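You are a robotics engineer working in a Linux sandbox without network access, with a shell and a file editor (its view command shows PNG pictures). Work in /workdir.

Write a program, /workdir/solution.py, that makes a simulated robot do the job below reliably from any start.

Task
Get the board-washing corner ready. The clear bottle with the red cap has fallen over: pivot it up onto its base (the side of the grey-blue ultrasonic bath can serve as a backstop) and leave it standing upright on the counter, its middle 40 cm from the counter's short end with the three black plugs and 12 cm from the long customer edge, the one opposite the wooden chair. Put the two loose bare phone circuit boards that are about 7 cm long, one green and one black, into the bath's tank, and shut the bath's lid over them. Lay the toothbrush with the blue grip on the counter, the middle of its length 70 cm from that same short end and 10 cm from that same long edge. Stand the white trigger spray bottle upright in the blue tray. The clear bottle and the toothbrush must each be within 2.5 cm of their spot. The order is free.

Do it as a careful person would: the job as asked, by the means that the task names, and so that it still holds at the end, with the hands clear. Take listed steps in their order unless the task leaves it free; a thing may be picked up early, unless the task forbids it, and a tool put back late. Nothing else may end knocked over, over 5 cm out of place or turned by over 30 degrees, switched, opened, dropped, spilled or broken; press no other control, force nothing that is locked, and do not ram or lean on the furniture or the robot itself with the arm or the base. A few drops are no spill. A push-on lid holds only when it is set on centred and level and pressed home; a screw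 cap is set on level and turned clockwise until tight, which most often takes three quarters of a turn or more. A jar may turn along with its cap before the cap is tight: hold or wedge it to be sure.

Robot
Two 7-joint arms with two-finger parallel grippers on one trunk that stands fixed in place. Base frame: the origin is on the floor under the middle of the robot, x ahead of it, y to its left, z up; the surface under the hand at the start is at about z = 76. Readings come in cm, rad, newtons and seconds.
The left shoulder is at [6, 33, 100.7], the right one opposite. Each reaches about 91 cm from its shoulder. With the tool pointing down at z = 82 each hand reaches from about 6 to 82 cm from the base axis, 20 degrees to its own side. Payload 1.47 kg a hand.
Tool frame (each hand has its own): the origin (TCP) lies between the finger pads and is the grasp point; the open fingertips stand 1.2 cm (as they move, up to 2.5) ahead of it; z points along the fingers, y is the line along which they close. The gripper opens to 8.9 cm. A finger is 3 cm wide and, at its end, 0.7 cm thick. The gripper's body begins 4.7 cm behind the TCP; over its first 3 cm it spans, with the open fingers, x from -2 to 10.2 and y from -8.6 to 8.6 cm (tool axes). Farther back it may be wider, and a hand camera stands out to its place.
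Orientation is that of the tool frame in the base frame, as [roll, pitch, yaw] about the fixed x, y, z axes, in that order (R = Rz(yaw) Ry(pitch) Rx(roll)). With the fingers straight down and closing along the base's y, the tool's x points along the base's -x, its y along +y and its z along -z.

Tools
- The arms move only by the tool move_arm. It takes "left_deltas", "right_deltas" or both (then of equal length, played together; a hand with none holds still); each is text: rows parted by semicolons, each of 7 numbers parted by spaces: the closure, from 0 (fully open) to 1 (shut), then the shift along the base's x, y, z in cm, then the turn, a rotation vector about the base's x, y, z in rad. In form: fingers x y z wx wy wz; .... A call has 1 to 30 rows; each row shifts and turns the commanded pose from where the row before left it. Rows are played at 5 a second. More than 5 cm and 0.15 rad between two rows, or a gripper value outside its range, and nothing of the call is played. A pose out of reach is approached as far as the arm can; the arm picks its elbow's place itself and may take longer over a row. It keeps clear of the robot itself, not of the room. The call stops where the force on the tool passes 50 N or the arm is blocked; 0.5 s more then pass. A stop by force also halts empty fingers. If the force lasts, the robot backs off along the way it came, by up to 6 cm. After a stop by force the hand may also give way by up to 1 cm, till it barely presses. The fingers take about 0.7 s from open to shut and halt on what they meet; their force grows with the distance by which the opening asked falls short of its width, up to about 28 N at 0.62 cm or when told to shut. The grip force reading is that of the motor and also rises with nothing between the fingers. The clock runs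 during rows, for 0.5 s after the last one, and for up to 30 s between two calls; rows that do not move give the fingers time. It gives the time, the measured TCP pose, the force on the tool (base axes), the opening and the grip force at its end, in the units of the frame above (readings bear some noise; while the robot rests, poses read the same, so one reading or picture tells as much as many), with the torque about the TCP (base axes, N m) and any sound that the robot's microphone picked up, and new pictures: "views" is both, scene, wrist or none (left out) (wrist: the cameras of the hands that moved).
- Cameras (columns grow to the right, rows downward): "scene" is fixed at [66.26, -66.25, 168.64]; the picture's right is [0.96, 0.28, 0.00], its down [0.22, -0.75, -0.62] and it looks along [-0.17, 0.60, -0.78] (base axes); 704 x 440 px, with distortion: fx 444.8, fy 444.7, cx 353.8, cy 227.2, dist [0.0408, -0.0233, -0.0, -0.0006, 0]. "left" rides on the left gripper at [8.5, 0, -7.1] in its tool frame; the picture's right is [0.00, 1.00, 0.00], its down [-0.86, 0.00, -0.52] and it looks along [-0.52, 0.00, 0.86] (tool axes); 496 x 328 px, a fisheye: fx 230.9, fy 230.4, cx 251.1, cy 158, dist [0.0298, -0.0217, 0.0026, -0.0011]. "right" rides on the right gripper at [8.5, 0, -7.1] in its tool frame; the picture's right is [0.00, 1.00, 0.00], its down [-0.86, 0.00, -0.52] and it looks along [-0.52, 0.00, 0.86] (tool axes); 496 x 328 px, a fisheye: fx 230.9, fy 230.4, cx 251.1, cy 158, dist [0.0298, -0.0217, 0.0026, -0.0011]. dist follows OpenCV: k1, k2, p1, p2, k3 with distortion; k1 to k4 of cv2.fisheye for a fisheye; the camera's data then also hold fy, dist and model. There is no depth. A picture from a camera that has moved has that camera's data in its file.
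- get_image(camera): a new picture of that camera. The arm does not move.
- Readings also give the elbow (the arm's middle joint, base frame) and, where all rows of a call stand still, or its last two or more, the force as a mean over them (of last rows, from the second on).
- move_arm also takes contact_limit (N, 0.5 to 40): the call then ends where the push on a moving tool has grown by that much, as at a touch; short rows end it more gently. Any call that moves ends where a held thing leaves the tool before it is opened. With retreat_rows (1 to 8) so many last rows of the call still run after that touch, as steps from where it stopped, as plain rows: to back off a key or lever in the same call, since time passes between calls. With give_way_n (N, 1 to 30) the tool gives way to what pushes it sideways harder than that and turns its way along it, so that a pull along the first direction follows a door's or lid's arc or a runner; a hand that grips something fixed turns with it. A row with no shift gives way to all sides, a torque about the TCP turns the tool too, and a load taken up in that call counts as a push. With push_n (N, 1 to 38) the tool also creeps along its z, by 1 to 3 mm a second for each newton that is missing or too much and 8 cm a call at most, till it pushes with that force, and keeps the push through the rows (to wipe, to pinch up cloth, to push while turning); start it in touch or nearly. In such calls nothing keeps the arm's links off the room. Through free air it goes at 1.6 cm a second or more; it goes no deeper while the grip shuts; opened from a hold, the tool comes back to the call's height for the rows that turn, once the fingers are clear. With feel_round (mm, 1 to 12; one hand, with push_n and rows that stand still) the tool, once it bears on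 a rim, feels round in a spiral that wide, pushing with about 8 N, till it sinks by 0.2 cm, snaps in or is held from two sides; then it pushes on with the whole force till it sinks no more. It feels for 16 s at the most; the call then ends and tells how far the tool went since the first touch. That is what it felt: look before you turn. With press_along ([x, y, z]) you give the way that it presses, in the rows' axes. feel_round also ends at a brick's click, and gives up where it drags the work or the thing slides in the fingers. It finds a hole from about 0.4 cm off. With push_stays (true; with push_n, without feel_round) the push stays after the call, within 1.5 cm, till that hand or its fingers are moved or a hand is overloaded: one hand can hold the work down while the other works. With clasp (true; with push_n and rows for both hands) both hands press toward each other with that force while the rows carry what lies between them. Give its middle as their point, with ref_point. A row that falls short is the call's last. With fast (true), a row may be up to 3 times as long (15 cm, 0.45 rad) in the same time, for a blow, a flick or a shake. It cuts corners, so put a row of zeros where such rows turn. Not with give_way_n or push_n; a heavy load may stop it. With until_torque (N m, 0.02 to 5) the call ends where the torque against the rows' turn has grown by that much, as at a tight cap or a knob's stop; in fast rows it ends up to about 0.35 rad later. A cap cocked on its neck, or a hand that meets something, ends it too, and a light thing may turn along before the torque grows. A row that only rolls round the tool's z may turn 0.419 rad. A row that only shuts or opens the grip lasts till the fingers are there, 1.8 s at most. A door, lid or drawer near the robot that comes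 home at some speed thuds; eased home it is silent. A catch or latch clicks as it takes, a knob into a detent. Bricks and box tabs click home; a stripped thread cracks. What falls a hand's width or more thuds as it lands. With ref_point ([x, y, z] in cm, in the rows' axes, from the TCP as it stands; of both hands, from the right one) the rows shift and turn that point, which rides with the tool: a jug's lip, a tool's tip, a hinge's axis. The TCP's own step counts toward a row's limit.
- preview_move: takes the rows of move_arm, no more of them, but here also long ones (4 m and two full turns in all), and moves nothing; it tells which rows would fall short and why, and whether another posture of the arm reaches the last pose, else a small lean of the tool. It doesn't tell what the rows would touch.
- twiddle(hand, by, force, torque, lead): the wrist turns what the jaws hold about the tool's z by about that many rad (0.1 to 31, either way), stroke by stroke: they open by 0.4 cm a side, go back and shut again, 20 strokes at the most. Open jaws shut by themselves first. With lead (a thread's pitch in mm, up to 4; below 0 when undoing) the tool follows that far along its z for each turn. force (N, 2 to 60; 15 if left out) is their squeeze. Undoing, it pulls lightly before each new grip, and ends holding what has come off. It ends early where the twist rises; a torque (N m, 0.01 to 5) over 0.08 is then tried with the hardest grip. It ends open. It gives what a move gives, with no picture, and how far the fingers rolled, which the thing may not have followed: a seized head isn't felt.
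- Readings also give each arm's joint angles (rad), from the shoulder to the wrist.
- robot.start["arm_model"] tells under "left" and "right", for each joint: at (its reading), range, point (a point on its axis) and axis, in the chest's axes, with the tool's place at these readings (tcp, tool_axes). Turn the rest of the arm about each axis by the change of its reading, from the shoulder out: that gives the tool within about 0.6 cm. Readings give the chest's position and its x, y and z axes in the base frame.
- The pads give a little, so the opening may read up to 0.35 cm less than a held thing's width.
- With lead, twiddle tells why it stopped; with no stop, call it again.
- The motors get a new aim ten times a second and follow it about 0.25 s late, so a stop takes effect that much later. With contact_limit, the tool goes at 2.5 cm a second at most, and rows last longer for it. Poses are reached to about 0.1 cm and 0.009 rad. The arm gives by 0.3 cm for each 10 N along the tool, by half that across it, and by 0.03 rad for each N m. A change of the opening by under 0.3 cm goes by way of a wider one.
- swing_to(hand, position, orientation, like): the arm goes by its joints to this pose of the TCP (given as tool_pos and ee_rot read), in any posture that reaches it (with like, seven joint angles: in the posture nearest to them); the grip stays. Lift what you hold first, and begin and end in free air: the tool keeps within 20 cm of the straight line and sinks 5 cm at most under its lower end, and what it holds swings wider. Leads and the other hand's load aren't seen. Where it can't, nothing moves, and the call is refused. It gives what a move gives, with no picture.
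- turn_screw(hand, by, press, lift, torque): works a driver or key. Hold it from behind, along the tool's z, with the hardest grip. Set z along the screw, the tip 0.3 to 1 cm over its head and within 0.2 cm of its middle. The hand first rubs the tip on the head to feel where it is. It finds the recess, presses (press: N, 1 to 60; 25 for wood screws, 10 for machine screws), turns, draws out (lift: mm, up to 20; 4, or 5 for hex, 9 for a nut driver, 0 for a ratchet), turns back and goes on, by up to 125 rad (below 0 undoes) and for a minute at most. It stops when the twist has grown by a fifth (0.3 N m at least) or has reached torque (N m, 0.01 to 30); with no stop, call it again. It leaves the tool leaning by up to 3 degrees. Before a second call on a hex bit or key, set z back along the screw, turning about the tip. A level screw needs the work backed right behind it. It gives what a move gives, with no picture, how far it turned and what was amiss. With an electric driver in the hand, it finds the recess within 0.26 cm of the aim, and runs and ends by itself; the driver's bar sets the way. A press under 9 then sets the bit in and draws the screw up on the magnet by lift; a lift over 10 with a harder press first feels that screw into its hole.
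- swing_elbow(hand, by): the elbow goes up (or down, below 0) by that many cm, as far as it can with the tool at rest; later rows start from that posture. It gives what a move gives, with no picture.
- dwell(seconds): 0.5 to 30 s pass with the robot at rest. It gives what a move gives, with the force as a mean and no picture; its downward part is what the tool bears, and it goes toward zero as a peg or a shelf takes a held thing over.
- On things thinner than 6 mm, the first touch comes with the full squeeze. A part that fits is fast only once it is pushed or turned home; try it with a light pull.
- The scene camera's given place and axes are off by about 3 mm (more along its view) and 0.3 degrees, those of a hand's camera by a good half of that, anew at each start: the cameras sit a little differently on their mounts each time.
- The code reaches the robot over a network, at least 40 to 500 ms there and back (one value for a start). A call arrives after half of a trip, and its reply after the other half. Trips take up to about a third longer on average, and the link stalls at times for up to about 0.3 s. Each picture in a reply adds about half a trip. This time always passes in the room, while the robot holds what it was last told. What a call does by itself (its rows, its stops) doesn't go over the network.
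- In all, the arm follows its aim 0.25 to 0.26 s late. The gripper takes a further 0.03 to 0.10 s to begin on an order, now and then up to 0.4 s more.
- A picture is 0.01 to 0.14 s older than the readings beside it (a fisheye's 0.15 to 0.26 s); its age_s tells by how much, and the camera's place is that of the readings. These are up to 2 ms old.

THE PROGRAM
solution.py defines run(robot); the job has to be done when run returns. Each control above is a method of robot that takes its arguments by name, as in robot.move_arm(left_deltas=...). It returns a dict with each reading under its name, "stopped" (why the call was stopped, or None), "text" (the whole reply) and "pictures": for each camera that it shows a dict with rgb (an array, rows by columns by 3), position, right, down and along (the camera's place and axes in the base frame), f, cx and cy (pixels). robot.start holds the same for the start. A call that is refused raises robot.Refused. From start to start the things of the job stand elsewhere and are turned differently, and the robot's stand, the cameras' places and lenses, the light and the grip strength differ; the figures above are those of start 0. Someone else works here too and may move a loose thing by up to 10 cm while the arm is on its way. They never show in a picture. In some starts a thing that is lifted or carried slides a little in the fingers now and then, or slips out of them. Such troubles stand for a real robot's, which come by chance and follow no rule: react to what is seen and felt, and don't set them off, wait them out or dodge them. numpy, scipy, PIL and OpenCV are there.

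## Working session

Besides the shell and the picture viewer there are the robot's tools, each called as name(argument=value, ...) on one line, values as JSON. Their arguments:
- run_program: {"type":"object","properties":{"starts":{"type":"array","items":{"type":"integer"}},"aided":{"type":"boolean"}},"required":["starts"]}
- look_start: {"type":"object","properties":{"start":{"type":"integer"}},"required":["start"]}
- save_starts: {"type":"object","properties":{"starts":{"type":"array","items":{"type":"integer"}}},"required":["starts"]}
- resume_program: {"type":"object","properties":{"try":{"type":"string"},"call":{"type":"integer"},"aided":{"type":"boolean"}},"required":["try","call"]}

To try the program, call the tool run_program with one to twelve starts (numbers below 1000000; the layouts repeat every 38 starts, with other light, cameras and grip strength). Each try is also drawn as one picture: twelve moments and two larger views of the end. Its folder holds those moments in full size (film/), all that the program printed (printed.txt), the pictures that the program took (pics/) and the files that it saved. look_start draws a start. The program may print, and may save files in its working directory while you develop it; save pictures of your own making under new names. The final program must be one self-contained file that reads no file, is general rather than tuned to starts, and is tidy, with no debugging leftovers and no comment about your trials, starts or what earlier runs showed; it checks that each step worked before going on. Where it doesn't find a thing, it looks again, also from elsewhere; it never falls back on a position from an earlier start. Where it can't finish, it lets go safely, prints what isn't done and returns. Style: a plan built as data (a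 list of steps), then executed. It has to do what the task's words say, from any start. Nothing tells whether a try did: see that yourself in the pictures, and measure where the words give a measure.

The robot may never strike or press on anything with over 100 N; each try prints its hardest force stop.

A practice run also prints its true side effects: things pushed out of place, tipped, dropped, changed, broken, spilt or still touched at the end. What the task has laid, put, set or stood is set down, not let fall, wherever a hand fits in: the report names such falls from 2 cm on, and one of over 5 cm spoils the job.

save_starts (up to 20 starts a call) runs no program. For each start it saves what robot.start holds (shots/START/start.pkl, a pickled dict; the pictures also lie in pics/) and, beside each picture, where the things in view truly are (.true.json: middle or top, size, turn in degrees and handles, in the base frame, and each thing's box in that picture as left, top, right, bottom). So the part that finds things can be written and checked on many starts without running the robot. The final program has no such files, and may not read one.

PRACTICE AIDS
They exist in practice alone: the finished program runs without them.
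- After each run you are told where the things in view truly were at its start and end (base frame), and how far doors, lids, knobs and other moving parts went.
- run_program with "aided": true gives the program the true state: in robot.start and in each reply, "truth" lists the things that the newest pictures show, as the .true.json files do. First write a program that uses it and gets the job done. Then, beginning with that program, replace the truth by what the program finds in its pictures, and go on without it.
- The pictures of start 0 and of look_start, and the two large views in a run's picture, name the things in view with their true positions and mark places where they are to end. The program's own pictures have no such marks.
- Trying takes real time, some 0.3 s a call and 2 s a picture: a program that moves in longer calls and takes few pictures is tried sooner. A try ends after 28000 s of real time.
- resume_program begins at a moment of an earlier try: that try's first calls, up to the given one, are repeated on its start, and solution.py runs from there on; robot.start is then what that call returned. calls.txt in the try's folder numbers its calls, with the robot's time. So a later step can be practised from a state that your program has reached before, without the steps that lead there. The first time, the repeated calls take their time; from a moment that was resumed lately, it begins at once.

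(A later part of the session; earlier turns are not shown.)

```bash
cd /workdir; cat src/70_job.py src/80_plan.py
```

```text
# ------------------------------------------------------------------------------------- the job

THINGS = ("bath", "bottle", "tray", "sprayer", "brush", *BOARDS)
USUAL_AREAS = {"bath": (24, -28), "bottle": (16, -30), "green board": (14, -20), "black board": (14, -20),
               "tray": (20, -62), "brush": (30, -66), "sprayer": (14, -100)}
SEARCH_AREAS = ((8, -32), (30, -16), (10, -50), (40, -34), (30, -66), (8, -76), (20, -96), (12, -120))


class NoWay(Trouble):
    """Something is in the way, so trying again at once won't help."""


def aim(way):
    """Where an option or a route meets its thing."""
    return way.legs["reach"].poses[-1].p


class Job:
    """What is known of the things on the counter, and the skills that handle them."""

    def __init__(self, robot):
        self.rig = Rig(robot)
        self.views = self.rig.views()
        self.things = {"robot": Pose(np.zeros(3), np.eye(3))}   # the last known poses
        self.doubts = {}                    # how far off they may be; a lost thing has no entry
        self.misses = defaultdict(list)     # for each thing, the routes that ended in a failed grasp
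        self.fallen = set()                 # things that left the fingers and have not been seen on the counter since
        self.parked = set()
        self.lid_shut = False

    # ---- getting about

    def planner(self, **checks):
        rig = self.rig
        return Planner(rig.arms, {hand: rig.pose(hand) for hand in HANDS},
                       {hand: rig.read(hand, "joint angles") for hand in HANDS}, Solids(self.things), **checks)

    def rise(self, hand):
        """Brings the hand up to where it can swing."""
        rig, arm, pose = self.rig, self.rig.arms[hand], self.rig.pose(hand)
        if pose.p[2] < SAFE_HEIGHT - 2:
            route = self.planner().onward(ways_up(arm, pose, rig.opening[hand]), hand)
            with suppress(Trouble):
                if route:
                    rig.move(hand, route.legs["rise"].poses)
                else:
                    rig.move(hand, [arm.raised(pose, 10), arm.above(pose)], limit=10)
        if rig.pose(hand).p[2] < SAFE_HEIGHT - 7:
            raise Trouble(f"the {hand} hand could not be raised")

    def park(self, hand):
        if hand not in self.parked:
            arm = self.rig.arms[hand]
            side = np.sign(arm.shoulder[1])
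            pose = Pose(np.array([26, side * 60, SAFE_HEIGHT + 4]), downward(side * 50))
            postures = arm.postures(pose)
            self.rise(hand)
            self.rig.swing(hand, pose, postures[np.argmin(np.abs(postures[:, 2]))])
            self.parked.add(hand)

    def go(self, route):
        """Brings the route's hand to its first pose, with the other arm out of the way."""
        hand = route.hand
        for other in set(HANDS) - {hand}:
            self.park(other)
        self.parked.discard(hand)
        if route.swing is not None:
            self.rise(hand)
            self.rig.swing(hand, self.rig.arms[hand].above(route.poses[0]), route.swing)
        self.rig.open(hand, route.legs["look"].opening)
        self.rig.move(hand, [route.poses[0]])

    # ---- looking

    def believe(self, name, pose, doubt):
        self.things[name], self.doubts[name] = pose, doubt
        self.fallen.discard(name)
        if name == "counter":
            self.things.update(dict.fromkeys(("fixtures", "clutter", "cord"), pose))
        if name == "bath":
            self.things["lid"] = lid_pose(pose, LID_OPEN)

    def notice(self, wanted=None, held=None):
        """Updates the things that the newest views show, and returns their names."""
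        seen = set()
        for name in THINGS:
            if name == held or (self.knows(name) and self.in_tank(name)) or (name == "bath" and self.lid_shut):
                continue
            sighting, worth_a_search = None, True
            if name in self.doubts:
                sighting, worth_a_search = track(name, self.views, self.things, self.doubts[name])
            if not sighting and (worth_a_search or name == wanted):
                sighting = detect(name, self.views, self.things)
            if sighting:
                self.believe(name, sighting.pose, sighting.doubt)
                seen.add(name)
        return seen

    def look(self, hand, wanted=None, held=None):
        self.views = self.rig.look(hand)
        return self.notice(wanted, held)

    def take_views(self, options):
        """Takes pictures from one of these poses; tells whether one could be reached."""
        route = self.planner().fresh(options)
        if route:
            self.go(route)
            self.views = self.rig.look(route.hand)
        return bool(route)

    def search(self, name, doubt=1.3):
        """Looks for a thing where it was, then along the counter, and for a board that fell near the tank in there."""
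        counter, bath, last = self.things["counter"], self.things.get("bath"), self.things.get(name)
        places = counter.at([(*area, 0) for area in (USUAL_AREAS[name], *SEARCH_AREAS)])
        stations = [top_views(place, counter) for place in sorted(places, key=partial(apart, last.p if last else places[0]))]
        if last:
            stations.insert(0, side_views(last) if name == "sprayer" else top_views(last.p, counter))
        for options in stations:
            if self.take_views(options) and name in self.notice(name) and self.doubts[name] < doubt:
                return
        self.doubts.pop(name, None)
        if name in BOARDS and name in self.fallen and apart(last.p, bath.p) < 14:
            if self.take_views(tank_views(bath)) and shows_in_tank(name, self.views, self.things):
                self.things[name] = bath.raised(TANK_FLOOR)
                raise Trouble(f"the {name} has fallen into the tank")
        raise NoWay(f"the {name} is not to be seen")

    def survey(self):
        """Finds the counter and the bath, and whatever lies about."""
        stations = [views_of(np.array([45, y, TOP]), (0, 30, -30), (23, 35)) for y in (30, 0, -30)]
        while not (sighting := find_counter(self.views)):
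            if not stations:
                raise NoWay("the counter is not to be seen")
            self.take_views(stations.pop(0))
        self.believe("counter", sighting.pose, 3.0)
        self.notice()
        for area in ((12, -18), (20, -64), (10, -100)):
            counter = self.things["counter"]
            if self.take_views(top_views(counter.at((*area, 0)), counter)):
                sighting = track("counter", self.views, self.things, self.doubts["counter"])[0]
                if sighting and sighting.doubt < self.doubts["counter"]:
                    self.believe("counter", sighting.pose, sighting.doubt)
                self.notice()
        if self.doubts.get("bath", np.inf) > 1.5:
            self.search("bath")

    def close_in(self, name, options):
        """Moves up to a thing, and returns a route planned on what is seen from there."""
        rig, misses = self.rig, self.misses[name]
        starts = [(miss.hand, miss.poses[0]) for miss in misses]
        dead_ends = [(hand, start) for hand, start in starts if sum(start.near(pose, 2.5, 10) for _, pose in starts) > 1]

        def weighed():
            for option in options():
                option.cost += 5 * sum(apart(aim(option), aim(miss)) < 1.5 for miss in misses)
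                yield option

        for _ in range(6):
            if name not in self.doubts:
                self.search(name)
            route = self.planner().fresh(weighed(), dead_ends)
            if not route:
                raise NoWay(f"no free way to handle the {name} was found")
            self.go(route)
            hand = route.hand
            if name not in self.look(hand, name) or self.doubts[name] > 1.3:
                dead_ends.append((hand, rig.pose(hand)))
                self.search(name)
                continue
            nearby = [option for option in weighed() if option.poses[0].near(rig.pose(hand), 2.5, 10)]
            route = self.planner(approve=rig.can_follow).onward(nearby, hand)
            if route:
                rig.open(hand, route.legs["look"].opening)
                rig.move(hand, [route.poses[0]])
                return route
            dead_ends.append((hand, rig.pose(hand)))
        raise NoWay(f"the hand could not be brought up to the {name}")

    # ---- handling

    def touch_down(self, hand, goal, slack):
        """Lowers the fingertips gently; tells whether they met something within the slack of the goal's height."""
        early = self.rig.move(hand, [goal.raised(slack + 0.45)], pace=1.5, limit=3)
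        met = not early and self.rig.move(hand, [goal.raised(-0.8)], pace=0.2, limit=3)
        return met and self.rig.pose(hand).p[2] < goal.p[2] + slack

    def grasp(self, name, route):
        """Takes hold of the thing, and returns its pose in the tool frame."""
        rig, hand, reach = self.rig, route.hand, route.legs["reach"]
        grip, goal = reach.grip, reach.poses[-1]
        reached = self.touch_down(hand, goal, grip.footing) if grip.footing else not rig.move(hand, [goal], 1.5, 3)
        if reached:
            rig.squeeze(hand, grip)
        if not (reached and rig.holds(hand, grip)):
            self.misses[name].append(route)
            self.let_go(hand, grip, [route.poses[0]])
            raise Trouble(f"the fingers did not get hold of the {name}")
        return reach.held

    def carry(self, name, hand, grip, poses, pace=2.0, limit=None):
        touched = self.rig.move(hand, poses, pace, limit)
        if not self.rig.holds(hand, grip):
            raise Trouble(f"the {name} slipped from the fingers")
        return touched

    def set_down(self, name, hand, grip, poses):
        """Lowers the held thing through the poses until it rests; returns how far over the last one."""
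        end = poses[-1]
        if not (self.carry(name, hand, grip, [*poses[:-1], end.raised(0.6)], 1.0, 3.5)
                or self.carry(name, hand, grip, [end.raised(-1.5)], 0.25, 3.5)):
            raise Trouble(f"the {name} found no support")
        return self.rig.pose(hand).p[2] - end.p[2]

    def unhook(self, hand, grip):
        """Lets go and rises a little; a thing that hangs on is set back and let go anew."""
        rig, start = self.rig, self.rig.pose(hand)
        rig.release(hand, grip)
        for _ in range(3):
            if not rig.move(hand, [start.raised(1.0)], pace=0.5, limit=3):
                return
            rig.move(hand, [start], pace=0.5)
            rig.squeeze(hand, grip)
            rig.release(hand, grip)

    def let_go(self, hand, grip, poses):
        if grip.sink and self.rig.holds(hand, grip):
            self.unhook(hand, grip)
        self.rig.open(hand, grip.opening)
        self.rig.move(hand, poses, pace=1.5)

    def bring(self, name, route, grip, trail):
        """Lifts and carries the held thing, noting the way; a heavy one must keep its weight on the hand."""
        rig, hand = self.rig, route.hand
        stretches = [(pose, 1.0, None) for pose in route.legs["lift"].poses]
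        stretches += [(pose, 2.0, grip.guard) for pose in route.legs["carry"].poses]
        for pose, pace, limit in stretches:
            if self.carry(name, hand, grip, [pose], pace, limit) or (grip.weight and rig.load(hand) < grip.weight / 2):
                raise Trouble(f"the {name} has slid down in the fingers or met something")
            trail.append(pose)

    def give_up(self, name, hand, grip, held, trail, lift=2.0):
        """Sets the thing down on a free place, if it is still held, and lets go; it must be found anew."""
        rig = self.rig
        rig.play(hand, np.zeros((6, 6)))
        with suppress(Trouble):
            if rig.holds(hand, grip):
                way, down = way_back(name, grip, held, [*trail, rig.pose(hand)], Solids(self.things))
                if len(way) > 1:
                    self.carry(name, hand, grip, [pose.raised(lift) for pose in way], pace=1.5)
                self.set_down(name, hand, grip, [down])
        with suppress(Trouble):
            if rig.holds(hand, grip):
                rig.move(hand, [rig.pose(hand).raised(-30)], pace=1.0, limit=1.5)
        pose = rig.pose(hand).times(held)
        self.things[name] = Pose(np.array([*pose.p[:2], self.things[name].p[2]]), pose.R)
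        self.fallen.add(name)
        del self.doubts[name]
        self.let_go(hand, grip, [rig.arms[hand].raised(rig.pose(hand), 5)])

    def transfer(self, name, options):
        """Picks a thing up, carries it over its goal, looks once more, and sets it down."""
        rig, route = self.rig, self.close_in(name, options)
        hand, reach = route.hand, route.legs["reach"]
        held, grip = self.grasp(name, route), reach.grip
        trail = [rig.pose(hand)]
        try:
            self.bring(name, route, grip, trail)
            before, self.views = dict(self.things), rig.look(hand)
            self.things[name] = rig.pose(hand).times(held)
            seen = self.notice(held=name)
            self.things[name] = before[name]
            if any(other not in before or not self.things[other].near(before[other], 0.6, 180) for other in seen):
                route = self.planner().onward(reach.onward(rig.pose(hand)), hand)
                if not route:
                    raise Trouble(f"the place for the {name} is no longer free")
                self.bring(name, route, grip, trail)
            if self.set_down(name, hand, grip, route.legs["lower"].poses) > 2.0:
                raise Trouble(f"the {name} met something before it was down")
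        except Trouble:
            if rig.pose(hand).near(trail[0], 3.5, 180):
                self.misses[name].append(route)
            self.give_up(name, hand, grip, held, trail)
            raise
        self.believe(name, rig.pose(hand).times(held), 0.9)
        self.let_go(hand, grip, route.legs["leave"].poses)
        self.confirm(name, hand)

    def confirm(self, name, hand):
        """Looks where a thing that was just handled has come to rest."""
        if name not in self.look(hand, name) and not self.in_tank(name):
            self.search(name)

    # ---- skills

    def first_possible(self, name, *skills):
        """Uses the first of the skills that finds a way."""
        for skill in skills:
            try:
                return skill()
            except NoWay:
                if skill is skills[-1] or name not in self.doubts:
                    raise

    def lay_brush(self):
        self.first_possible("brush", lambda: self.transfer("brush", lambda: brush_options(self.things)),
                            lambda: self.drag("brush", lambda: brush_drags(self.things)))

    def put_board(self, name):
        self.transfer(name, lambda: tank_options(self.things, name))

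    def put_free_board(self, name):
        if name not in self.things:
            raise NoWay(f"the {name} is not in sight yet")
        self.put_board(name)

    def drag(self, name, options):
        rig, route = self.rig, self.close_in(name, options)
        hand, goal, end = route.hand, route.legs["reach"].poses[-1], route.legs["drag"].poses[-1]
        rig.open(hand, 0)
        if self.touch_down(hand, goal, 0.55):
            rig.move(hand, [end.raised(rig.pose(hand).p[2] - goal.p[2] - 0.1)], pace=0.6, limit=12)
            self.believe(name, self.things[name].shifted((rig.pose(hand).p - goal.p) * [1, 1, 0]), 2.0)
        else:
            self.misses[name].append(route)
        rig.move(hand, [rig.pose(hand).backed(LOOK_BACK)])
        rig.open(hand, WIDEST)
        self.confirm(name, hand)

    def free_and_put_board(self, name):
        """Puts a board into the tank or, where there is no room for that, first moves it to a freer place."""
        if self.lid_shut:
            raise NoWay("the lid is shut already")
        self.first_possible(name, lambda: self.put_board(name),
                            lambda: self.transfer(name, lambda: shift_options(self.things, name)),
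                            lambda: self.drag(name, lambda: board_drags(self.things, name)))

    def pivot_bottle(self):
        """Holds the cap and pivots the bottle, whose base bears lightly on the counter all the way."""
        rig, route = self.rig, self.close_in("bottle", self.pivot_options)
        hand, arc = route.hand, route.legs["raise"].poses + route.legs["pivot"].poses
        held = self.grasp("bottle", route)
        sag, trail = 0.2, [rig.pose(hand)]
        try:
            for poses in (arc[i:i + 2] for i in range(0, len(arc), 2)):
                self.carry("bottle", hand, CAP_GRIP, [pose.raised(-sag) for pose in poses], pace=1.2)
                trail += poses
                borne = CAP_GRIP.weight - rig.load(hand)
                sag += 0.15 if borne < 0.7 else -np.clip((borne - 3) / 35, 0, 0.5)
        except Trouble:
            self.give_up("bottle", hand, CAP_GRIP, held, trail, lift=0.0)
            raise
        self.believe("bottle", level(rig.pose(hand).at(held.p)), 0.9)
        self.let_go(hand, CAP_GRIP, route.legs["leave"].poses)
        self.confirm("bottle", hand)

    def pivot_options(self):
        if self.bottle_stands():
            raise Trouble("the bottle is standing already")
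        return pivot_options(self.things)

    def move_bottle(self, options):
        def while_standing():
            if not self.bottle_stands():
                raise NoWay("the bottle is not standing")
            return options()
        self.transfer("bottle", while_standing)

    def clear_bottle_from_boards(self):
        boards = [name for name in BOARDS if name in self.things and not self.in_tank(name)]
        self.move_bottle(lambda: aside_options(self.things, boards) if boards else spot_options(self.things))

    def place_bottle(self):
        self.move_bottle(lambda: spot_options(self.things))

    def shut_lid(self):
        """Pushes the lid over and presses it lightly, to feel that it lies on the rim."""
        self.take_views(tank_views(self.things["bath"]))
        self.notice("bath")
        if not all(map(self.in_tank, BOARDS)):
            raise NoWay("a board is still outside the tank")
        rig, route = self.rig, self.planner().fresh(lid_options(self.things))
        if not route:
            raise NoWay("no free way to the lid was found")
        self.go(route)
        hand, arc = route.hand, route.legs["push"].poses
        try:
            if rig.move(hand, [*route.legs["reach"].poses, *arc[:-1]], pace=1.0, limit=12):
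                raise Trouble("the lid resisted")
            met = rig.move(hand, [arc[-1].raised(-1.0)], pace=0.2, limit=5)
            self.lid_shut = met and abs(rig.pose(hand).p[2] - arc[-1].p[2]) < 0.5
        finally:
            rig.move(hand, [rig.pose(hand).backed(LOOK_BACK)])
        if self.lid_shut:
            self.things["lid"] = lid_pose(self.things["bath"], 0)
        self.look(hand)

    def stand_sprayer(self):
        self.search("tray", doubt=2.5)      # the sprayer may hide much of it
        self.search("sprayer")
        self.transfer("sprayer", lambda: sprayer_options(self.things))

    def inspect(self):
        """Looks over the places where things were left."""
        counter = self.things["counter"]
        if self.take_views(top_views(counter.at((14, -56, 0)), counter)):
            self.notice()

    def withdraw(self):
        for hand in HANDS:
            self.park(hand)

    # ---- checks

    def knows(self, *names):
        return all(name in self.doubts for name in names)

    def on_spot(self, name, spot):
        return self.knows(name) and apart(self.things[name].p, self.things["counter"].at(spot)) < 1.6

    def in_tank(self, name):
        if name not in BOARDS or not self.knows("bath") or not (self.knows(name) or name in self.fallen):
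            return False
        x, y, z = self.things["bath"].local(self.things[name].p)
        return abs(x) < 3.8 and abs(y) < 6.5 and z > TANK_FLOOR - 1

    def bottle_stands(self):
        return self.knows("bottle") and self.things["bottle"].R[2, 2] > 0.95

    def bottle_on_spot(self):
        return self.bottle_stands() and self.on_spot("bottle", BOTTLE_SPOT)

    def bottle_clear_of_boards(self):
        return all(self.in_tank(name) or (apart(self.things[name].p, self.things["bottle"].p) > 14
                                          if self.knows(name, "bottle") else self.bottle_on_spot())
                   for name in BOARDS)

    def sprayer_in_tray(self):
        if not self.knows("sprayer", "tray"):
            return False
        u, v, _ = self.things["tray"].local(self.things["sprayer"].p)
        return abs(u) < 2.8 and abs(v) < 1.8


# ------------------------------------------------------------------------------------ the plan


class Step(NamedTuple):
    what: str
    do: Callable
    done: Callable
    asked: bool = True                      # False for a step that only eases a later one


SURVEY = Step("find the counter and the bath", Job.survey, lambda job: job.knows("counter", "bath"))
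PLAN = [
    *(Step(f"put the {name} into the tank if it lies free",
           partial(Job.put_free_board, name=name), partial(Job.in_tank, name=name), asked=False) for name in BOARDS),
    Step("pivot the bottle up onto its base", Job.pivot_bottle, Job.bottle_stands),
    Step("stand the bottle clear of the boards", Job.clear_bottle_from_boards, Job.bottle_clear_of_boards, asked=False),
    *(Step(f"put the {name} into the tank",
           partial(Job.free_and_put_board, name=name), partial(Job.in_tank, name=name)) for name in BOARDS),
    Step("stand the bottle on its spot", Job.place_bottle, Job.bottle_on_spot),
    Step("shut the lid", Job.shut_lid, lambda job: job.lid_shut),
    Step("lay the toothbrush on its spot", Job.lay_brush, lambda job: job.on_spot("brush", BRUSH_SPOT)),
    Step("stand the spray bottle in the tray", Job.stand_sprayer, Job.sprayer_in_tray),
]
ROUNDS = 3
TRIES = 6


def attempt(what, action):
    """Runs an action; tells whether another try at once could help."""
    try:
        action()
    except Trouble as trouble:
        print(f"{what}: {trouble}")
        return not isinstance(trouble, NoWay)
    return True


def carry_out(step, job):
    """Tries a step until it is done; after a hard knock things may lie anywhere, and nothing more is tried."""
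    for _ in range(TRIES):
        if step.done(job) or job.rig.knocked or not attempt(step.what, partial(step.do, job)):
            break
    return step.done(job)


def run(robot):
    job = Job(robot)
    undone = [step for step in PLAN if step.asked]
    for _ in range(ROUNDS if carry_out(SURVEY, job) else 0):
        for step in PLAN:
            carry_out(step, job)
        attempt("inspect the work", job.inspect)
        undone = [step for step in PLAN if step.asked and not step.done(job)]
        if not undone or job.rig.knocked:
            break
    attempt("draw the arms back", job.withdraw)
    print("Not done: " + "; ".join(step.what for step in undone) if undone else "All steps are done.")
```

```bash
cd /workdir; cat src/50_vision.py; cat dev/c431.py dev/why.py
```

```text
# -------------------------------------------------------------------------------------- vision
# A thing is found by drawing its coloured parts as a camera would see them, and sliding and turning
# that drawing over the picture, both laid flat onto a level plane at the height of those parts.

IN, OUT, ANY = 1, 2, 3                      # a part has the colour, lacks it, or tells nothing


def ramp(values, low, high):
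    return np.clip((values - low) / (high - low), 0, 1)


class Tones:
    """Of each pixel of a flattened picture: lightness, and red and blue as logarithms against green."""

    def __init__(self, rgb, pitch):
        red, green, blue = np.log(np.maximum(rgb, 0) + 0.04).transpose(2, 0, 1)
        self.red, self.blue, self.light, self.pitch = red - green, blue - green, rgb.mean(2), pitch
        self.green = -(self.red + self.blue) / 2

    def square(self, size):
        return np.ones((int(size / self.pitch) | 1,) * 2, np.uint8)

    def against(self, operation, size):
        """Lightness relative to the surroundings, with dark or bright things under that size taken out."""
        return self.light / (cv2.morphologyEx(self.light, operation, self.square(size)) + 1e-3)

    def dark(self, full, none, size=8):
        return ramp(self.against(cv2.MORPH_CLOSE, size), none, full)

    def bright(self, full, none):
        return ramp(self.against(cv2.MORPH_OPEN, 1.5), none, full)

    def pale(self):
        """Where nothing dark or coloured is near."""
        return cv2.erode(ramp(np.hypot(self.red, self.blue), 0.16, 0.08) * ramp(self.light, 0.35, 0.5), self.square(1))

    def on_blue(self):
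        return cv2.morphologyEx(ramp(self.blue, 0.12, 0.24), cv2.MORPH_CLOSE, self.square(1.5))

    def corroded(self):
        """Where a greenish spot is near."""
        spots = cv2.GaussianBlur(-self.red - 2 * np.maximum(self.blue, 0), (0, 0), 0.2 / self.pitch)
        return ramp(cv2.dilate(spots, self.square(7)), 0.05, 0.09)


COLOURS = {
    "worktop": lambda t: ramp(t.light - 3 * np.maximum(t.blue, 0), 0.45, 0.8),
    "slate": lambda t: ramp(t.blue - t.red, 0.08, 0.18) * ramp(t.red, -0.04, -0.09) * ramp(t.blue, 0, 0.04),
    "not slate": lambda t: 1 - COLOURS["slate"](t),
    "red": lambda t: ramp(t.red, 0.25, 0.55) * ramp(np.abs(t.blue), 0.35, 0.2),
    "blue": lambda t: ramp(t.blue, 0.12, 0.24) * ramp(t.red, 0.05, -0.05),
    "violet": lambda t: COLOURS["blue"](t) * ramp(t.red + 0.85 * t.blue, -0.02, 0.04),
    "teal": lambda t: ramp(t.red, -0.1, -0.32) * ramp(np.abs(t.blue), 0.2, 0.12),
    "green": lambda t: ramp(t.green, 0.03, 0.1) * ramp(t.blue, 0.02, -0.02),
    "black": lambda t: t.dark(0.48, 0.8) * ramp(np.hypot(t.red, t.blue), 0.22, 0.12),
    "corroded black": lambda t: COLOURS["black"](t) * (0.6 + 0.4 * t.corroded()),
    "dark": lambda t: t.dark(0.5, 0.85),
    "dim": lambda t: t.dark(0.62, 0.88),
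    "glass": lambda t: ramp(t.red, -0.015, -0.05) * ramp(t.red, -0.16, -0.11) * ramp(t.blue, 0.09, 0.05),
    "speck": lambda t: t.dark(0.85, 1.0, 3) * t.pale(),
    "ridge": lambda t: np.maximum(t.bright(1.1, 1.0) * t.pale(), t.bright(1.5, 1.3) * t.on_blue()),
}


def box(low, high):
    return np.array(list(product(*zip(low, high))), float)


def drum(*rings):
    """Points on circles round the z axis, each given by its height and radius."""
    return np.array([(radius * np.cos(angle), radius * np.sin(angle), z)
                     for z, radius in rings for angle in np.radians(np.arange(0, 360, 20))])


class Look(NamedTuple):
    """How a thing shows when it rests in one way."""
    rest: Pose                              # the thing's pose where its anchor is at the origin and its yaw zero
    height: float                           # of the anchor, the middle of its most striking part
    size: float                             # of that part
    reach: float                            # of the drawing round the anchor
    pitch: float                            # of the drawing's pixels
    ring: float                             # width of the surroundings that should lack the colour
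    layers: tuple                           # weight, colour, and parts in the order of painting
    needs: float                            # the least quality of a fit
    turns: range = range(0, 360, 15)
    depth: float = 45                       # from the customer edge, within which it is first looked for
    rival: tuple = ()                       # layers of a like thing, which must not fit better
    shown: float = 0.6                      # the least share of the drawing that must be in clear view


def at_rest(x=0.0, y=0.0, z=0.0, axes=np.eye(3)):
    return Pose(np.array([x, y, z], float), axes)


def board_layers(colour, shade, shields=()):
    """An L-shaped plate; the shields on its face may gleam."""
    main, tab = box((-3.6, -2.2, 0.1), (1.9, 2.2, 0.1)), box((1.9, -2.2, 0.1), (3.6, 0.6, 0.1))
    plate = [(IN, main), (IN, tab), *shields]
    return (0.55, colour, plate), (0.25, shade, plate), (0.2, shade, [(IN, tab), (ANY, main), *shields])


def board_looks(sides, rivals):
    """A board lies face up or, after a fall, maybe face down."""
    return [Look(at_rest(axes=turn(X, roll)), 0.1, 5, 5.5, 0.08, 0.8, layers, needs, depth=28, rival=rival)
            for roll, needs, layers, rival in zip((0, 180), (0.54, 0.61), sides, rivals)]


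def brush_layers(way):
    """Grip, neck and bristles; with way -1, the head is at the wrong end of the grip."""
    def part(start, end, width, low, high):
        return box((way * start - 3.5, -width / 2, low), (way * end - 3.5, width / 2, high))

    return ((0.7, "violet", [(IN, part(-3.5, 3.5, 1.2, 0.5, 1.0))]),
            (0.15, "ridge", [(ANY, part(3.5, 11.5, 0.6, 0.7, 0.7)), (IN, part(6.3, 9.7, 0.5, 0.7, 0.7))]),
            (0.15, "speck", [(IN, part(10.3, 12.8, 1.0, 0.8, 1.6))]))


def counter_layers():
    """The white top ends at the customer edge, and at the short end as far as the socket board."""
    everything = (ANY, box((-20, -99, 0), (99, 20, 0)))
    yield 0.5, "worktop", [everything, (OUT, box((-5, -75, 0), (0, 0, 0))), (IN, box((0, -75, 0), (4, 0, 0)))]
    yield 0.5, "worktop", [everything, (OUT, box((0, 0, 0), (22, 8, 0))), (IN, box((0, -6, 0), (22, 0, 0)))]


def bath_layers():
    """The housing, the tank's mouth, and the display and key; the open lid may hide some of each."""
    body, desk = box((-5.2, -7.8, 0.5), (5.2, 7.8, 9.8)), box((-5.1, -13.3, 0.5), (5.1, -7.8, 7))
    mouth = box((-3.85, -6.5, 9.8), (3.85, 6.5, 9.8))
    display, key = box((-3.5, -12.4, 7), (-1.7, -8.9, 7)), box((1.9, -11.4, 7), (3.3, -10, 7))
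    lid = (ANY, lid_pose(at_rest(), LID_OPEN).at(box((0, -8, 0), (10.6, 8, 1))))
    yield 0.35, "slate", [(IN, desk), (ANY, display), (ANY, key), (IN, body), (ANY, mouth), lid]
    yield 0.4, "not slate", [(IN, mouth), lid]
    yield 0.25, "not slate", [(IN, display), (IN, key), (OUT, body)]


def sprayer_layers():
    """Collar, trigger and nozzle each count for themselves; the white head hides parts of them."""
    collar, trigger = drum((20.7, 1.55), (23, 1.55)) - 0.25 * X, box((-4.55, -0.5, 20.2), (-4.05, 0.5, 24))
    nozzle, nozzle_top = (box((-6, -0.8, z), (-4.75, 0.8, 26.65)) for z in (25.3, 26.65))
    head = [(OUT, box((-4.6, -1.3, 24), (2.6, 1.3, 26.9))), (OUT, box((-2, -1.3, 23.5), (3.5, 1.3, 25)))]
    body = (ANY, box((-5.2, -3, 1), (5.2, 3, 10)))
    yield 0.4, "teal", [body, (ANY, trigger), (IN, collar), *head]
    yield 0.2, "teal", [body, (ANY, collar), (IN, trigger), (ANY, nozzle), *head]
    yield 0.4, "teal", [(ANY, trigger), (IN, nozzle), *head, (IN, nozzle_top)]


SHIELDS = [(ANY, box((-2.9, -0.7, 0.1), (-0.6, 1.4, 0.1))), (ANY, box((2.3, -1.5, 0.1), (3.3, 0.1, 0.1)))]
GREEN_SIDES = board_layers("green", "dim", SHIELDS), board_layers("green", "dim")
BLACK_SIDES = board_layers("corroded black", "dark", SHIELDS), board_layers("black", "dark")
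CAP = [(IN, drum((17.5, 1.7), (20.2, 1.7)))]
SHOULDER = [(ANY, drum((0, 3.3), (10.6, 3.3))), (IN, drum((10.6, 3.3), (11.7, 3.2), (16.6, 1.4))), (ANY, CAP[0][1])]
LOOKS = {
    "counter": [Look(at_rest(-13, 35), 0, 0, 50, 0.2, 8, tuple(counter_layers()), 0.65, range(-66, 67, 6))],
    "bath": [Look(at_rest(), 9.8, 16, 17, 0.1, 1.0, tuple(bath_layers()), 0.65)],
    "bottle": [Look(at_rest(-18.75, 0, 3.2, turn(Y, 90)), 3.2, 3.2, 12, 0.1, 0.8,
                    ((0.65, "red", CAP), (0.35, "glass", SHOULDER)), 0.52, range(0, 360, 10)),
               Look(at_rest(), 18.75, 3.4, 5, 0.06, 0.7, ((1, "red", CAP),), 0.66, range(1))],
    "tray": [Look(at_rest(), 1, 11, 12, 0.15, 1, ((1, "blue", [(IN, box((-7.9, -4.9, 0.3), (7.9, 4.9, 1.6)))]),),
                  0.7, range(0, 180, 10), shown=0.35)],
    "brush": [Look(at_rest(3.5), 0.7, 2.5, 14.5, 0.1, 0.6, brush_layers(1), 0.5, range(0, 360, 10),
                   rival=brush_layers(-1))],
    "sprayer": [Look(at_rest(), 22, 3, 11, 0.08, 0.6, tuple(sprayer_layers()), 0.55, depth=30)],
    "green board": board_looks(GREEN_SIDES, BLACK_SIDES),
    "black board": board_looks(BLACK_SIDES, GREEN_SIDES),
}


def balanced(rgb):
    """Scales a picture so that the counter's white becomes 1; burnt-out pixels stay without colour."""
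    light = rgb.mean(2) + 1
    white = np.percentile(light, 88)
    sound = np.where(rgb.max(2) < 250, light, 0)
    bright = sound >= min(0.85 * white, np.percentile(sound, 96))
    cast = np.median((rgb[bright] + 1) / light[bright, None], axis=0)
    return (np.minimum(rgb / cast, 255 / cast.max()) / white).astype(np.float32)


class View:
    """A picture, balanced to the white of the counter, and the camera that took it."""

    def __init__(self, picture, robot_spheres):
        self.origin = np.array(picture["position"], float)
        self.axes = np.array([picture["right"], picture["down"], picture["along"]], float)
        self.focal = np.array([picture["f"], picture.get("fy", picture["f"])])
        self.centre = np.array([picture["cx"], picture["cy"]])
        self.dist, self.fisheye = picture["dist"], picture["model"] == "fisheye"
        rgb = np.asarray(picture["rgb"], np.float32)
        self.clear = np.zeros(rgb.shape[:2], np.uint8)
        cv2.circle(self.clear, self.centre.astype(int).tolist(), int(1.12 * self.focal[0]), 1, -1)
        ranges = np.linalg.norm(robot_spheres[:, :3] - self.origin, axis=1)
        for pixel, radius, distance in zip(self.project(robot_spheres[:, :3]), robot_spheres[:, 3], ranges):
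            if distance > radius + 4:
                cv2.circle(self.clear, pixel.astype(int).tolist(), int(self.focal[0] * (radius + 0.45) / distance), 0, -1)
        self.rgb = balanced(rgb)

    def project(self, points):
        """Pixels of the points; those that the lens can't take in lie far outside the picture."""
        local = (points - self.origin) @ self.axes.T
        off_axis = np.hypot(local[..., 0], local[..., 1]) + 1e-9
        angle = np.arctan2(off_axis, local[..., 2])
        radius = angle if self.fisheye else np.tan(np.minimum(angle, 1.0))
        radius = radius * np.polyval([*(self.dist[::-1] if self.fisheye else self.dist[1::-1]), 1], radius ** 2)
        return self.centre + self.focal * local[..., :2] * (np.where(angle < 1.3, radius, 9) / off_axis)[..., None]


class Patch:
    """What a view shows of a level square round a point, as if seen from straight above."""

    def __init__(self, view, middle, reach, pitch, hiders):
        self.eye, self.middle, self.pitch, self.half = view.origin, middle, pitch, int(reach / pitch)
        ticks = np.arange(-self.half, self.half + 1) * pitch
        pixels = view.project(middle + ticks[:, None] * X + ticks[:, None, None] * Y).astype(np.float32)
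        self.tones = Tones(cv2.remap(view.rgb, pixels, None, cv2.INTER_LINEAR, None, cv2.BORDER_REPLICATE), pitch)
        self.clear = cv2.remap(view.clear, pixels, None, cv2.INTER_NEAREST)
        for corners in hiders:
            if corners[:, 2].max() > middle[2] + 0.5 and corners[:, 2].min() < self.eye[2] - 3:
                self.paint(self.clear, np.clip(corners, [-999, -999, middle[2]], 999), 0, middle)
        self.signs = cache(self.sign)

    def sign(self, colour):
        """Up to 0.5 where a pixel has the colour, down to -0.5 where it lacks it, and 0 where it is hidden."""
        signs = ((COLOURS[colour](self.tones) - 0.5) * self.clear).astype(np.float32)
        return cv2.GaussianBlur(signs, (0, 0), 0.14 / self.pitch)

    def paint(self, canvas, corners, value, middle):
        """Fills the outline that the corners have from the camera, on a square canvas round the middle."""
        sight = corners - self.eye
        flat = self.eye + sight * ((middle[2] - self.eye[2]) / np.minimum(sight[:, 2:], -3))
        pixels = (flat - middle)[:, :2] / self.pitch + len(canvas) // 2
        cv2.fillConvexPoly(canvas, cv2.convexHull(np.round(pixels * 16).astype(np.int32)), value, cv2.LINE_8, 4)

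    def stencils(self, look, anchor):
        """For each layer its weight, its colour, and which pixels round the anchor should have and lack it."""
        pose, side = anchor.times(look.rest), 2 * int(look.reach / self.pitch) + 1
        brush = cv2.getStructuringElement(cv2.MORPH_ELLIPSE, (2 * round(look.ring / self.pitch) + 1,) * 2)
        for weight, colour, parts in look.layers:
            canvas = np.zeros((side, side), np.uint8)
            for role, corners in parts:
                self.paint(canvas, pose.at(corners), role, anchor.p + look.height * UP)
            inside = (canvas == IN).astype(np.uint8)
            around = cv2.dilate(inside, brush) * ((canvas == 0) | (canvas == OUT))
            if inside.any() and around.any():
                shown = min(1, inside.sum() * self.pitch ** 2 / 1.2)
                yield weight * shown, colour, *(mask / np.float32(mask.sum()) for mask in (inside, around))

    def match(self, look, yaw):
        """Slides the drawing over the patch; returns the best score and the anchor's pose for it."""
        scores = np.zeros((2 * (self.half - int(look.reach / self.pitch)) + 1,) * 2)
        for weight, colour, inside, around in self.stencils(look, level(self.middle, yaw)):
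            scores += weight * cv2.matchTemplate(self.signs(colour), inside - around, cv2.TM_CCORR)
        row, column = np.array(np.unravel_index(scores.argmax(), scores.shape)) - len(scores) // 2
        return float(scores.max()), level(self.middle + self.pitch * (column * X + row * Y), yaw)

    def judge(self, look, anchor):
        """How well the parts in clear view stand out from their surroundings, and their share of the drawing."""
        column, row = np.round((anchor.p - self.middle)[:2] / self.pitch).astype(int) + self.half
        half = int(look.reach / self.pitch)
        window = np.s_[row - half:row + half + 1, column - half:column + half + 1]
        total, share = 0.0, 1e-6
        for weight, colour, inside, around in self.stencils(look, anchor):
            seen, surroundings = (np.sum(self.clear[window] * mask) + 1e-6 for mask in (inside, around))
            part = weight * min(seen, 2 * surroundings) * (seen > 0.02)
            total += part * np.sum(self.signs(colour)[window] * (inside / seen - around / surroundings))
            share += part
        return total / share, share


class Sighting(NamedTuple):
    pose: Pose
    margin: float                           # by which the fit of what is in clear view beats the look's needs
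    share: float                            # of the drawing in clear view
    doubt: float                            # how far off the pose may be


def fit(look, view, hiders, seed, slack, yaws):
    """The best fit of a look with its anchor near the seed, first roughly and then finely."""
    def patch(point, slack, pitch):
        return Patch(view, level(point).p + look.height * UP, look.reach + slack, pitch, hiders)

    def ranked(patch, yaws):
        return sorted((patch.match(look, yaw) for yaw in yaws), key=itemgetter(0), reverse=True)

    def refined(yaw):
        best = fine.match(look, yaw)
        for step in look.turns.step / np.array([2, 4, 8, 16]):
            best = max(best, *ranked(fine, (best[1].yaw - step, best[1].yaw + step)), key=itemgetter(0))
        return best

    if view.origin[2] < TOP + look.height + 8:
        return None
    rough = patch(seed, slack, 3 * look.pitch)
    if rough.clear.mean() < 0.05:
        return None
    leads = ranked(rough, yaws)[:3]
    fine = patch(leads[0][1].p, 12 * look.pitch, look.pitch)
    anchor = ranked(fine, [lead.yaw for _, lead in leads])[0][1]
    if len(yaws) > 1:
        anchor = max(map(refined, both_ways(anchor.yaw) if look.rival else [anchor.yaw]), key=itemgetter(0))[1]
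    quality, share = fine.judge(look, anchor)
    needs = max(look.needs, np.prod(fine.judge(look._replace(layers=look.rival), anchor)) / share + 0.02)
    sight = view.origin - fine.middle
    return Sighting(anchor.times(look.rest), quality - needs, share, 0.2 + 0.012 * (sight @ sight) / sight[2] / share)


def seeds(look, view, hiders, counter, allowed):
    """Allowed places where the look's first colour stands out at about its size."""
    middle = counter.at((25, -70, look.height))
    if view.origin[2] < middle[2] + 8:
        return
    patch = Patch(view, middle, 80, 0.4, hiders)
    ticks = np.arange(-patch.half, patch.half + 1) * patch.pitch
    places = middle + ticks[:, None] * X + ticks[:, None, None] * Y
    colour = (patch.signs(look.layers[0][1]) + 0.5) * patch.clear * (counter.local(places)[..., 0] > 0)
    narrow, wide = (cv2.GaussianBlur(colour, (0, 0), factor * look.size / patch.pitch) for factor in (0.3, 0.7))
    contrast = (narrow - wide) * allowed(places)
    for _ in range(4):
        row, column = np.unravel_index(contrast.argmax(), contrast.shape)
        if contrast[row, column] > 0.06:
            yield places[row, column]
        cv2.circle(contrast, (int(column), int(row)), int(0.8 * look.size / patch.pitch), 0, -1)


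def hiders_of(name, things):
    """Corners of the boxes that may hide the thing."""
    own = {name, "counter", "clutter", "cord", "robot", *{"bath": ["lid"], "brush": ["tray"]}.get(name, [])}
    return [pose.at(box(middle - half - radius, middle + half + radius))
            for other, pose in things.items() if other not in own for middle, half, radius in SHAPES[other]]


def surest(name, sightings):
    """Of the convincing sightings that agree with the best one, that with the least doubt."""
    good = [seen for seen in sightings
            if seen and seen.margin > 0 and seen.share > LOOKS[name][0].shown and seen.doubt < 3]
    best = max(good, key=lambda seen: seen.margin * seen.share ** 2 / (1 + seen.doubt), default=None)
    return min((seen for seen in good if seen.pose.near(best.pose, 3, 20)), key=attrgetter("doubt"), default=None)


def look_of(name, pose):
    """The look of a thing that rests in this pose, and the pose of that look's anchor."""
    anchors = [(look, pose.times(look.rest.inverse())) for look in LOOKS[name]]
    return max(anchors, key=lambda entry: entry[1].R[2, 2])


def track(name, views, things, doubt):
    """Looks for a thing round its last pose, which stands if it agrees with a view that is less sure.

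    Returns a sighting or None, and whether that place is in view at all.
    """
    last, hiders = things[name], hiders_of(name, things)
    usual, anchor = look_of(name, last)
    glimpses = [fit(usual, view, hiders, anchor.p, 0.6, [anchor.yaw]) for view in views]
    glimpses = [seen for seen in glimpses if seen and seen.share > 0.3 and seen.doubt < 2.5]
    if not glimpses:
        return None, False

    def agrees(seen):
        return seen.margin > 0 and seen.pose.near(last, 0.6 * (doubt + seen.doubt), 180 if len(usual.turns) == 1 else 20)

    glimpse, kept = min(glimpses, key=attrgetter("doubt")), Sighting(last, 0, 0, doubt)
    if agrees(glimpse) and glimpse.doubt > 1.1 * doubt:
        return kept, True
    looks = [look for look in LOOKS[name] if look.height == usual.height]
    sighting = surest(name, [fit(look, view, hiders, anchor.p, 3, look.turns) for look in looks for view in views])
    if not sighting:
        return kept if agrees(glimpse) else None, True
    faint = sighting.margin < 0.05 and sighting.doubt > 1.0
    if sighting.doubt > 1.1 * doubt and (faint or agrees(sighting) or agrees(glimpse)):
        return kept, True
    return sighting, True


def detect(name, views, things):
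    """Looks for a thing where it belongs, on the free stretch beside the bath, and near its last pose."""
    counter, hiders = things["counter"], hiders_of(name, things)

    def allowed(look, places):
        x, y, _ = np.moveaxis(counter.local(places), -1, 0)
        usual = (x < np.where(y > -25, 45, look.depth)) & (y < 0)
        return usual | (apart(places, things[name].p) < 13 if name in things else False)

    def credible(seen):
        """From afar, a standing bottle's cap looks like that of one lying farther off."""
        toppled = name in things and abs(things[name].R[2, 2]) > 0.9 > abs(seen.pose.R[2, 2])
        return allowed(LOOKS[name][0], seen.pose.p) and not (toppled and (seen.doubt > 1.3 or seen.margin < 0.06))

    found = [fit(look, view, hiders, seed, look.size / 2 + 1, look.turns) for look in LOOKS[name] for view in views
             for seed in seeds(look, view, hiders, counter, partial(allowed, look))]
    return surest(name, [seen for seen in found if seen and credible(seen)])


def find_counter(views):
    look = LOOKS["counter"][0]
    return surest("counter", [fit(look, view, [], 50 * X, 45, look.turns) for view in views])


def shows_in_tank(name, views, things):
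    """Whether the tank seems to hold the board; the gleaming steel allows only a faint fit."""
    hiders = hiders_of(name, {part: things[part] for part in ("bath", "lid")})
    looks = [look._replace(height=TANK_FLOOR + 0.3, rest=look.rest.raised(TANK_FLOOR), needs=look.needs - 0.33, rival=())
             for look in LOOKS[name]]
    fits = [fit(look, view, hiders, things["bath"].p, 3.5, look.turns) for look in looks for view in views if view.fisheye]
    return any(seen and seen.margin > 0 for seen in fits)
import sys; sys.path.insert(0,'/workdir/dev')
from why import *
job=load('047_start431',int(sys.argv[1])); T=job.things; name='black board'
T['bath']=level((68.9,19.9),1); T['lid']=lid_pose(T['bath'],100); T['green board']=T['bath'].raised(5.3)
r=job.planner().fresh(tank_options(T,name)); arm=job.rig.arms[r.hand]
print(r.hand,r.swing,r.poses[0].p,r.poses[0].R[:,2],heading(r.poses[0].R[:,0]),T[name].p,T[name].yaw)
true=lid_pose(level((68.5,20),0),100)
for lab,lid in (('believed',T['lid']),('true',true)):
    S=Solids({'lid':lid}); st=arm.above(r.poses[0]); print(lab,end=' ')
    for k,leg in r.legs.items():
        print(k,round(leg.clearance(st,S),2),end='; '); st=leg.poses[-1]
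    print('at look',round(r.legs['look'].clearance(r.poses[0],S),2))
pts,ax=between([arm.above(r.poses[0]),r.poses[0],r.poses[1]],1.5,.1); rows=np.vstack([finger_spheres(8.55),palm_spheres(8.55)])
for p,a in zip(pts,ax):
    g=S.gaps(p+rows[:,:3]@a.T)-rows[:,3]; i=g.argmin()
    if g[i]<2: print(p,round(g[i],2),rows[i],'lid corner in tool',Pose(p,a).local(true.at((10.4,7.8,0.05))))
import os; os.environ['OMP_NUM_THREADS']=os.environ['OPENBLAS_NUM_THREADS']='1'
import sys,pickle,types,glob,collections,time
sys.path.insert(0,'/workdir/dev')
from prog import *
np.set_printoptions(precision=2,suppress=True,linewidth=200)
def load(run,n):
    d0=pickle.load(open(f'/workdir/runs/{run}/look00.pkl','rb')); d=pickle.load(open(f'/workdir/runs/{run}/look{n:02d}.pkl','rb'))
    job=Job(types.SimpleNamespace(start={**d0['readings'],'pictures':d0['pictures']}))
    for i in range(n+1): job.rig.readings.update(pickle.load(open(f'/workdir/runs/{run}/look{i:02d}.pkl','rb'))['readings'])
    job.things={k:Pose(*v) for k,v in d['things'].items()}; job.doubts=d['doubts']; return job
def blockers(leg,start,things):
    out={}
    for k in things:
        g=leg.clearance(start,Solids({k:things[k]}))
        if g<LEAST_GAP: out[k]=round(g,1)
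    return out
if __name__=='__main__':
    job=load(sys.argv[1],int(sys.argv[2])); T=job.things; name='green board'
    print(T['counter'].local(T[name].p),T[name].yaw)
    rows=[]
    for o in shift_options(T,name):
        st=o.poses[0]; b={}
        for k,leg in o.legs.items():
            b.update({k+':'+a:v for a,v in blockers(leg,st,T).items()}); st=leg.poses[-1]
        R=o.poses[-1].R; rows.append((min(b.values(),default=9),round(o.cost,1),o.legs['reach'].grip.width,round(heading(R[:,0])),R[:,2],b))
    for r in sorted(rows,key=lambda r:-r[0])[:14]: print(r)
    t=time.time(); r=job.planner().fresh(shift_options(T,name)); print(r and r.hand,time.time()-t)
```

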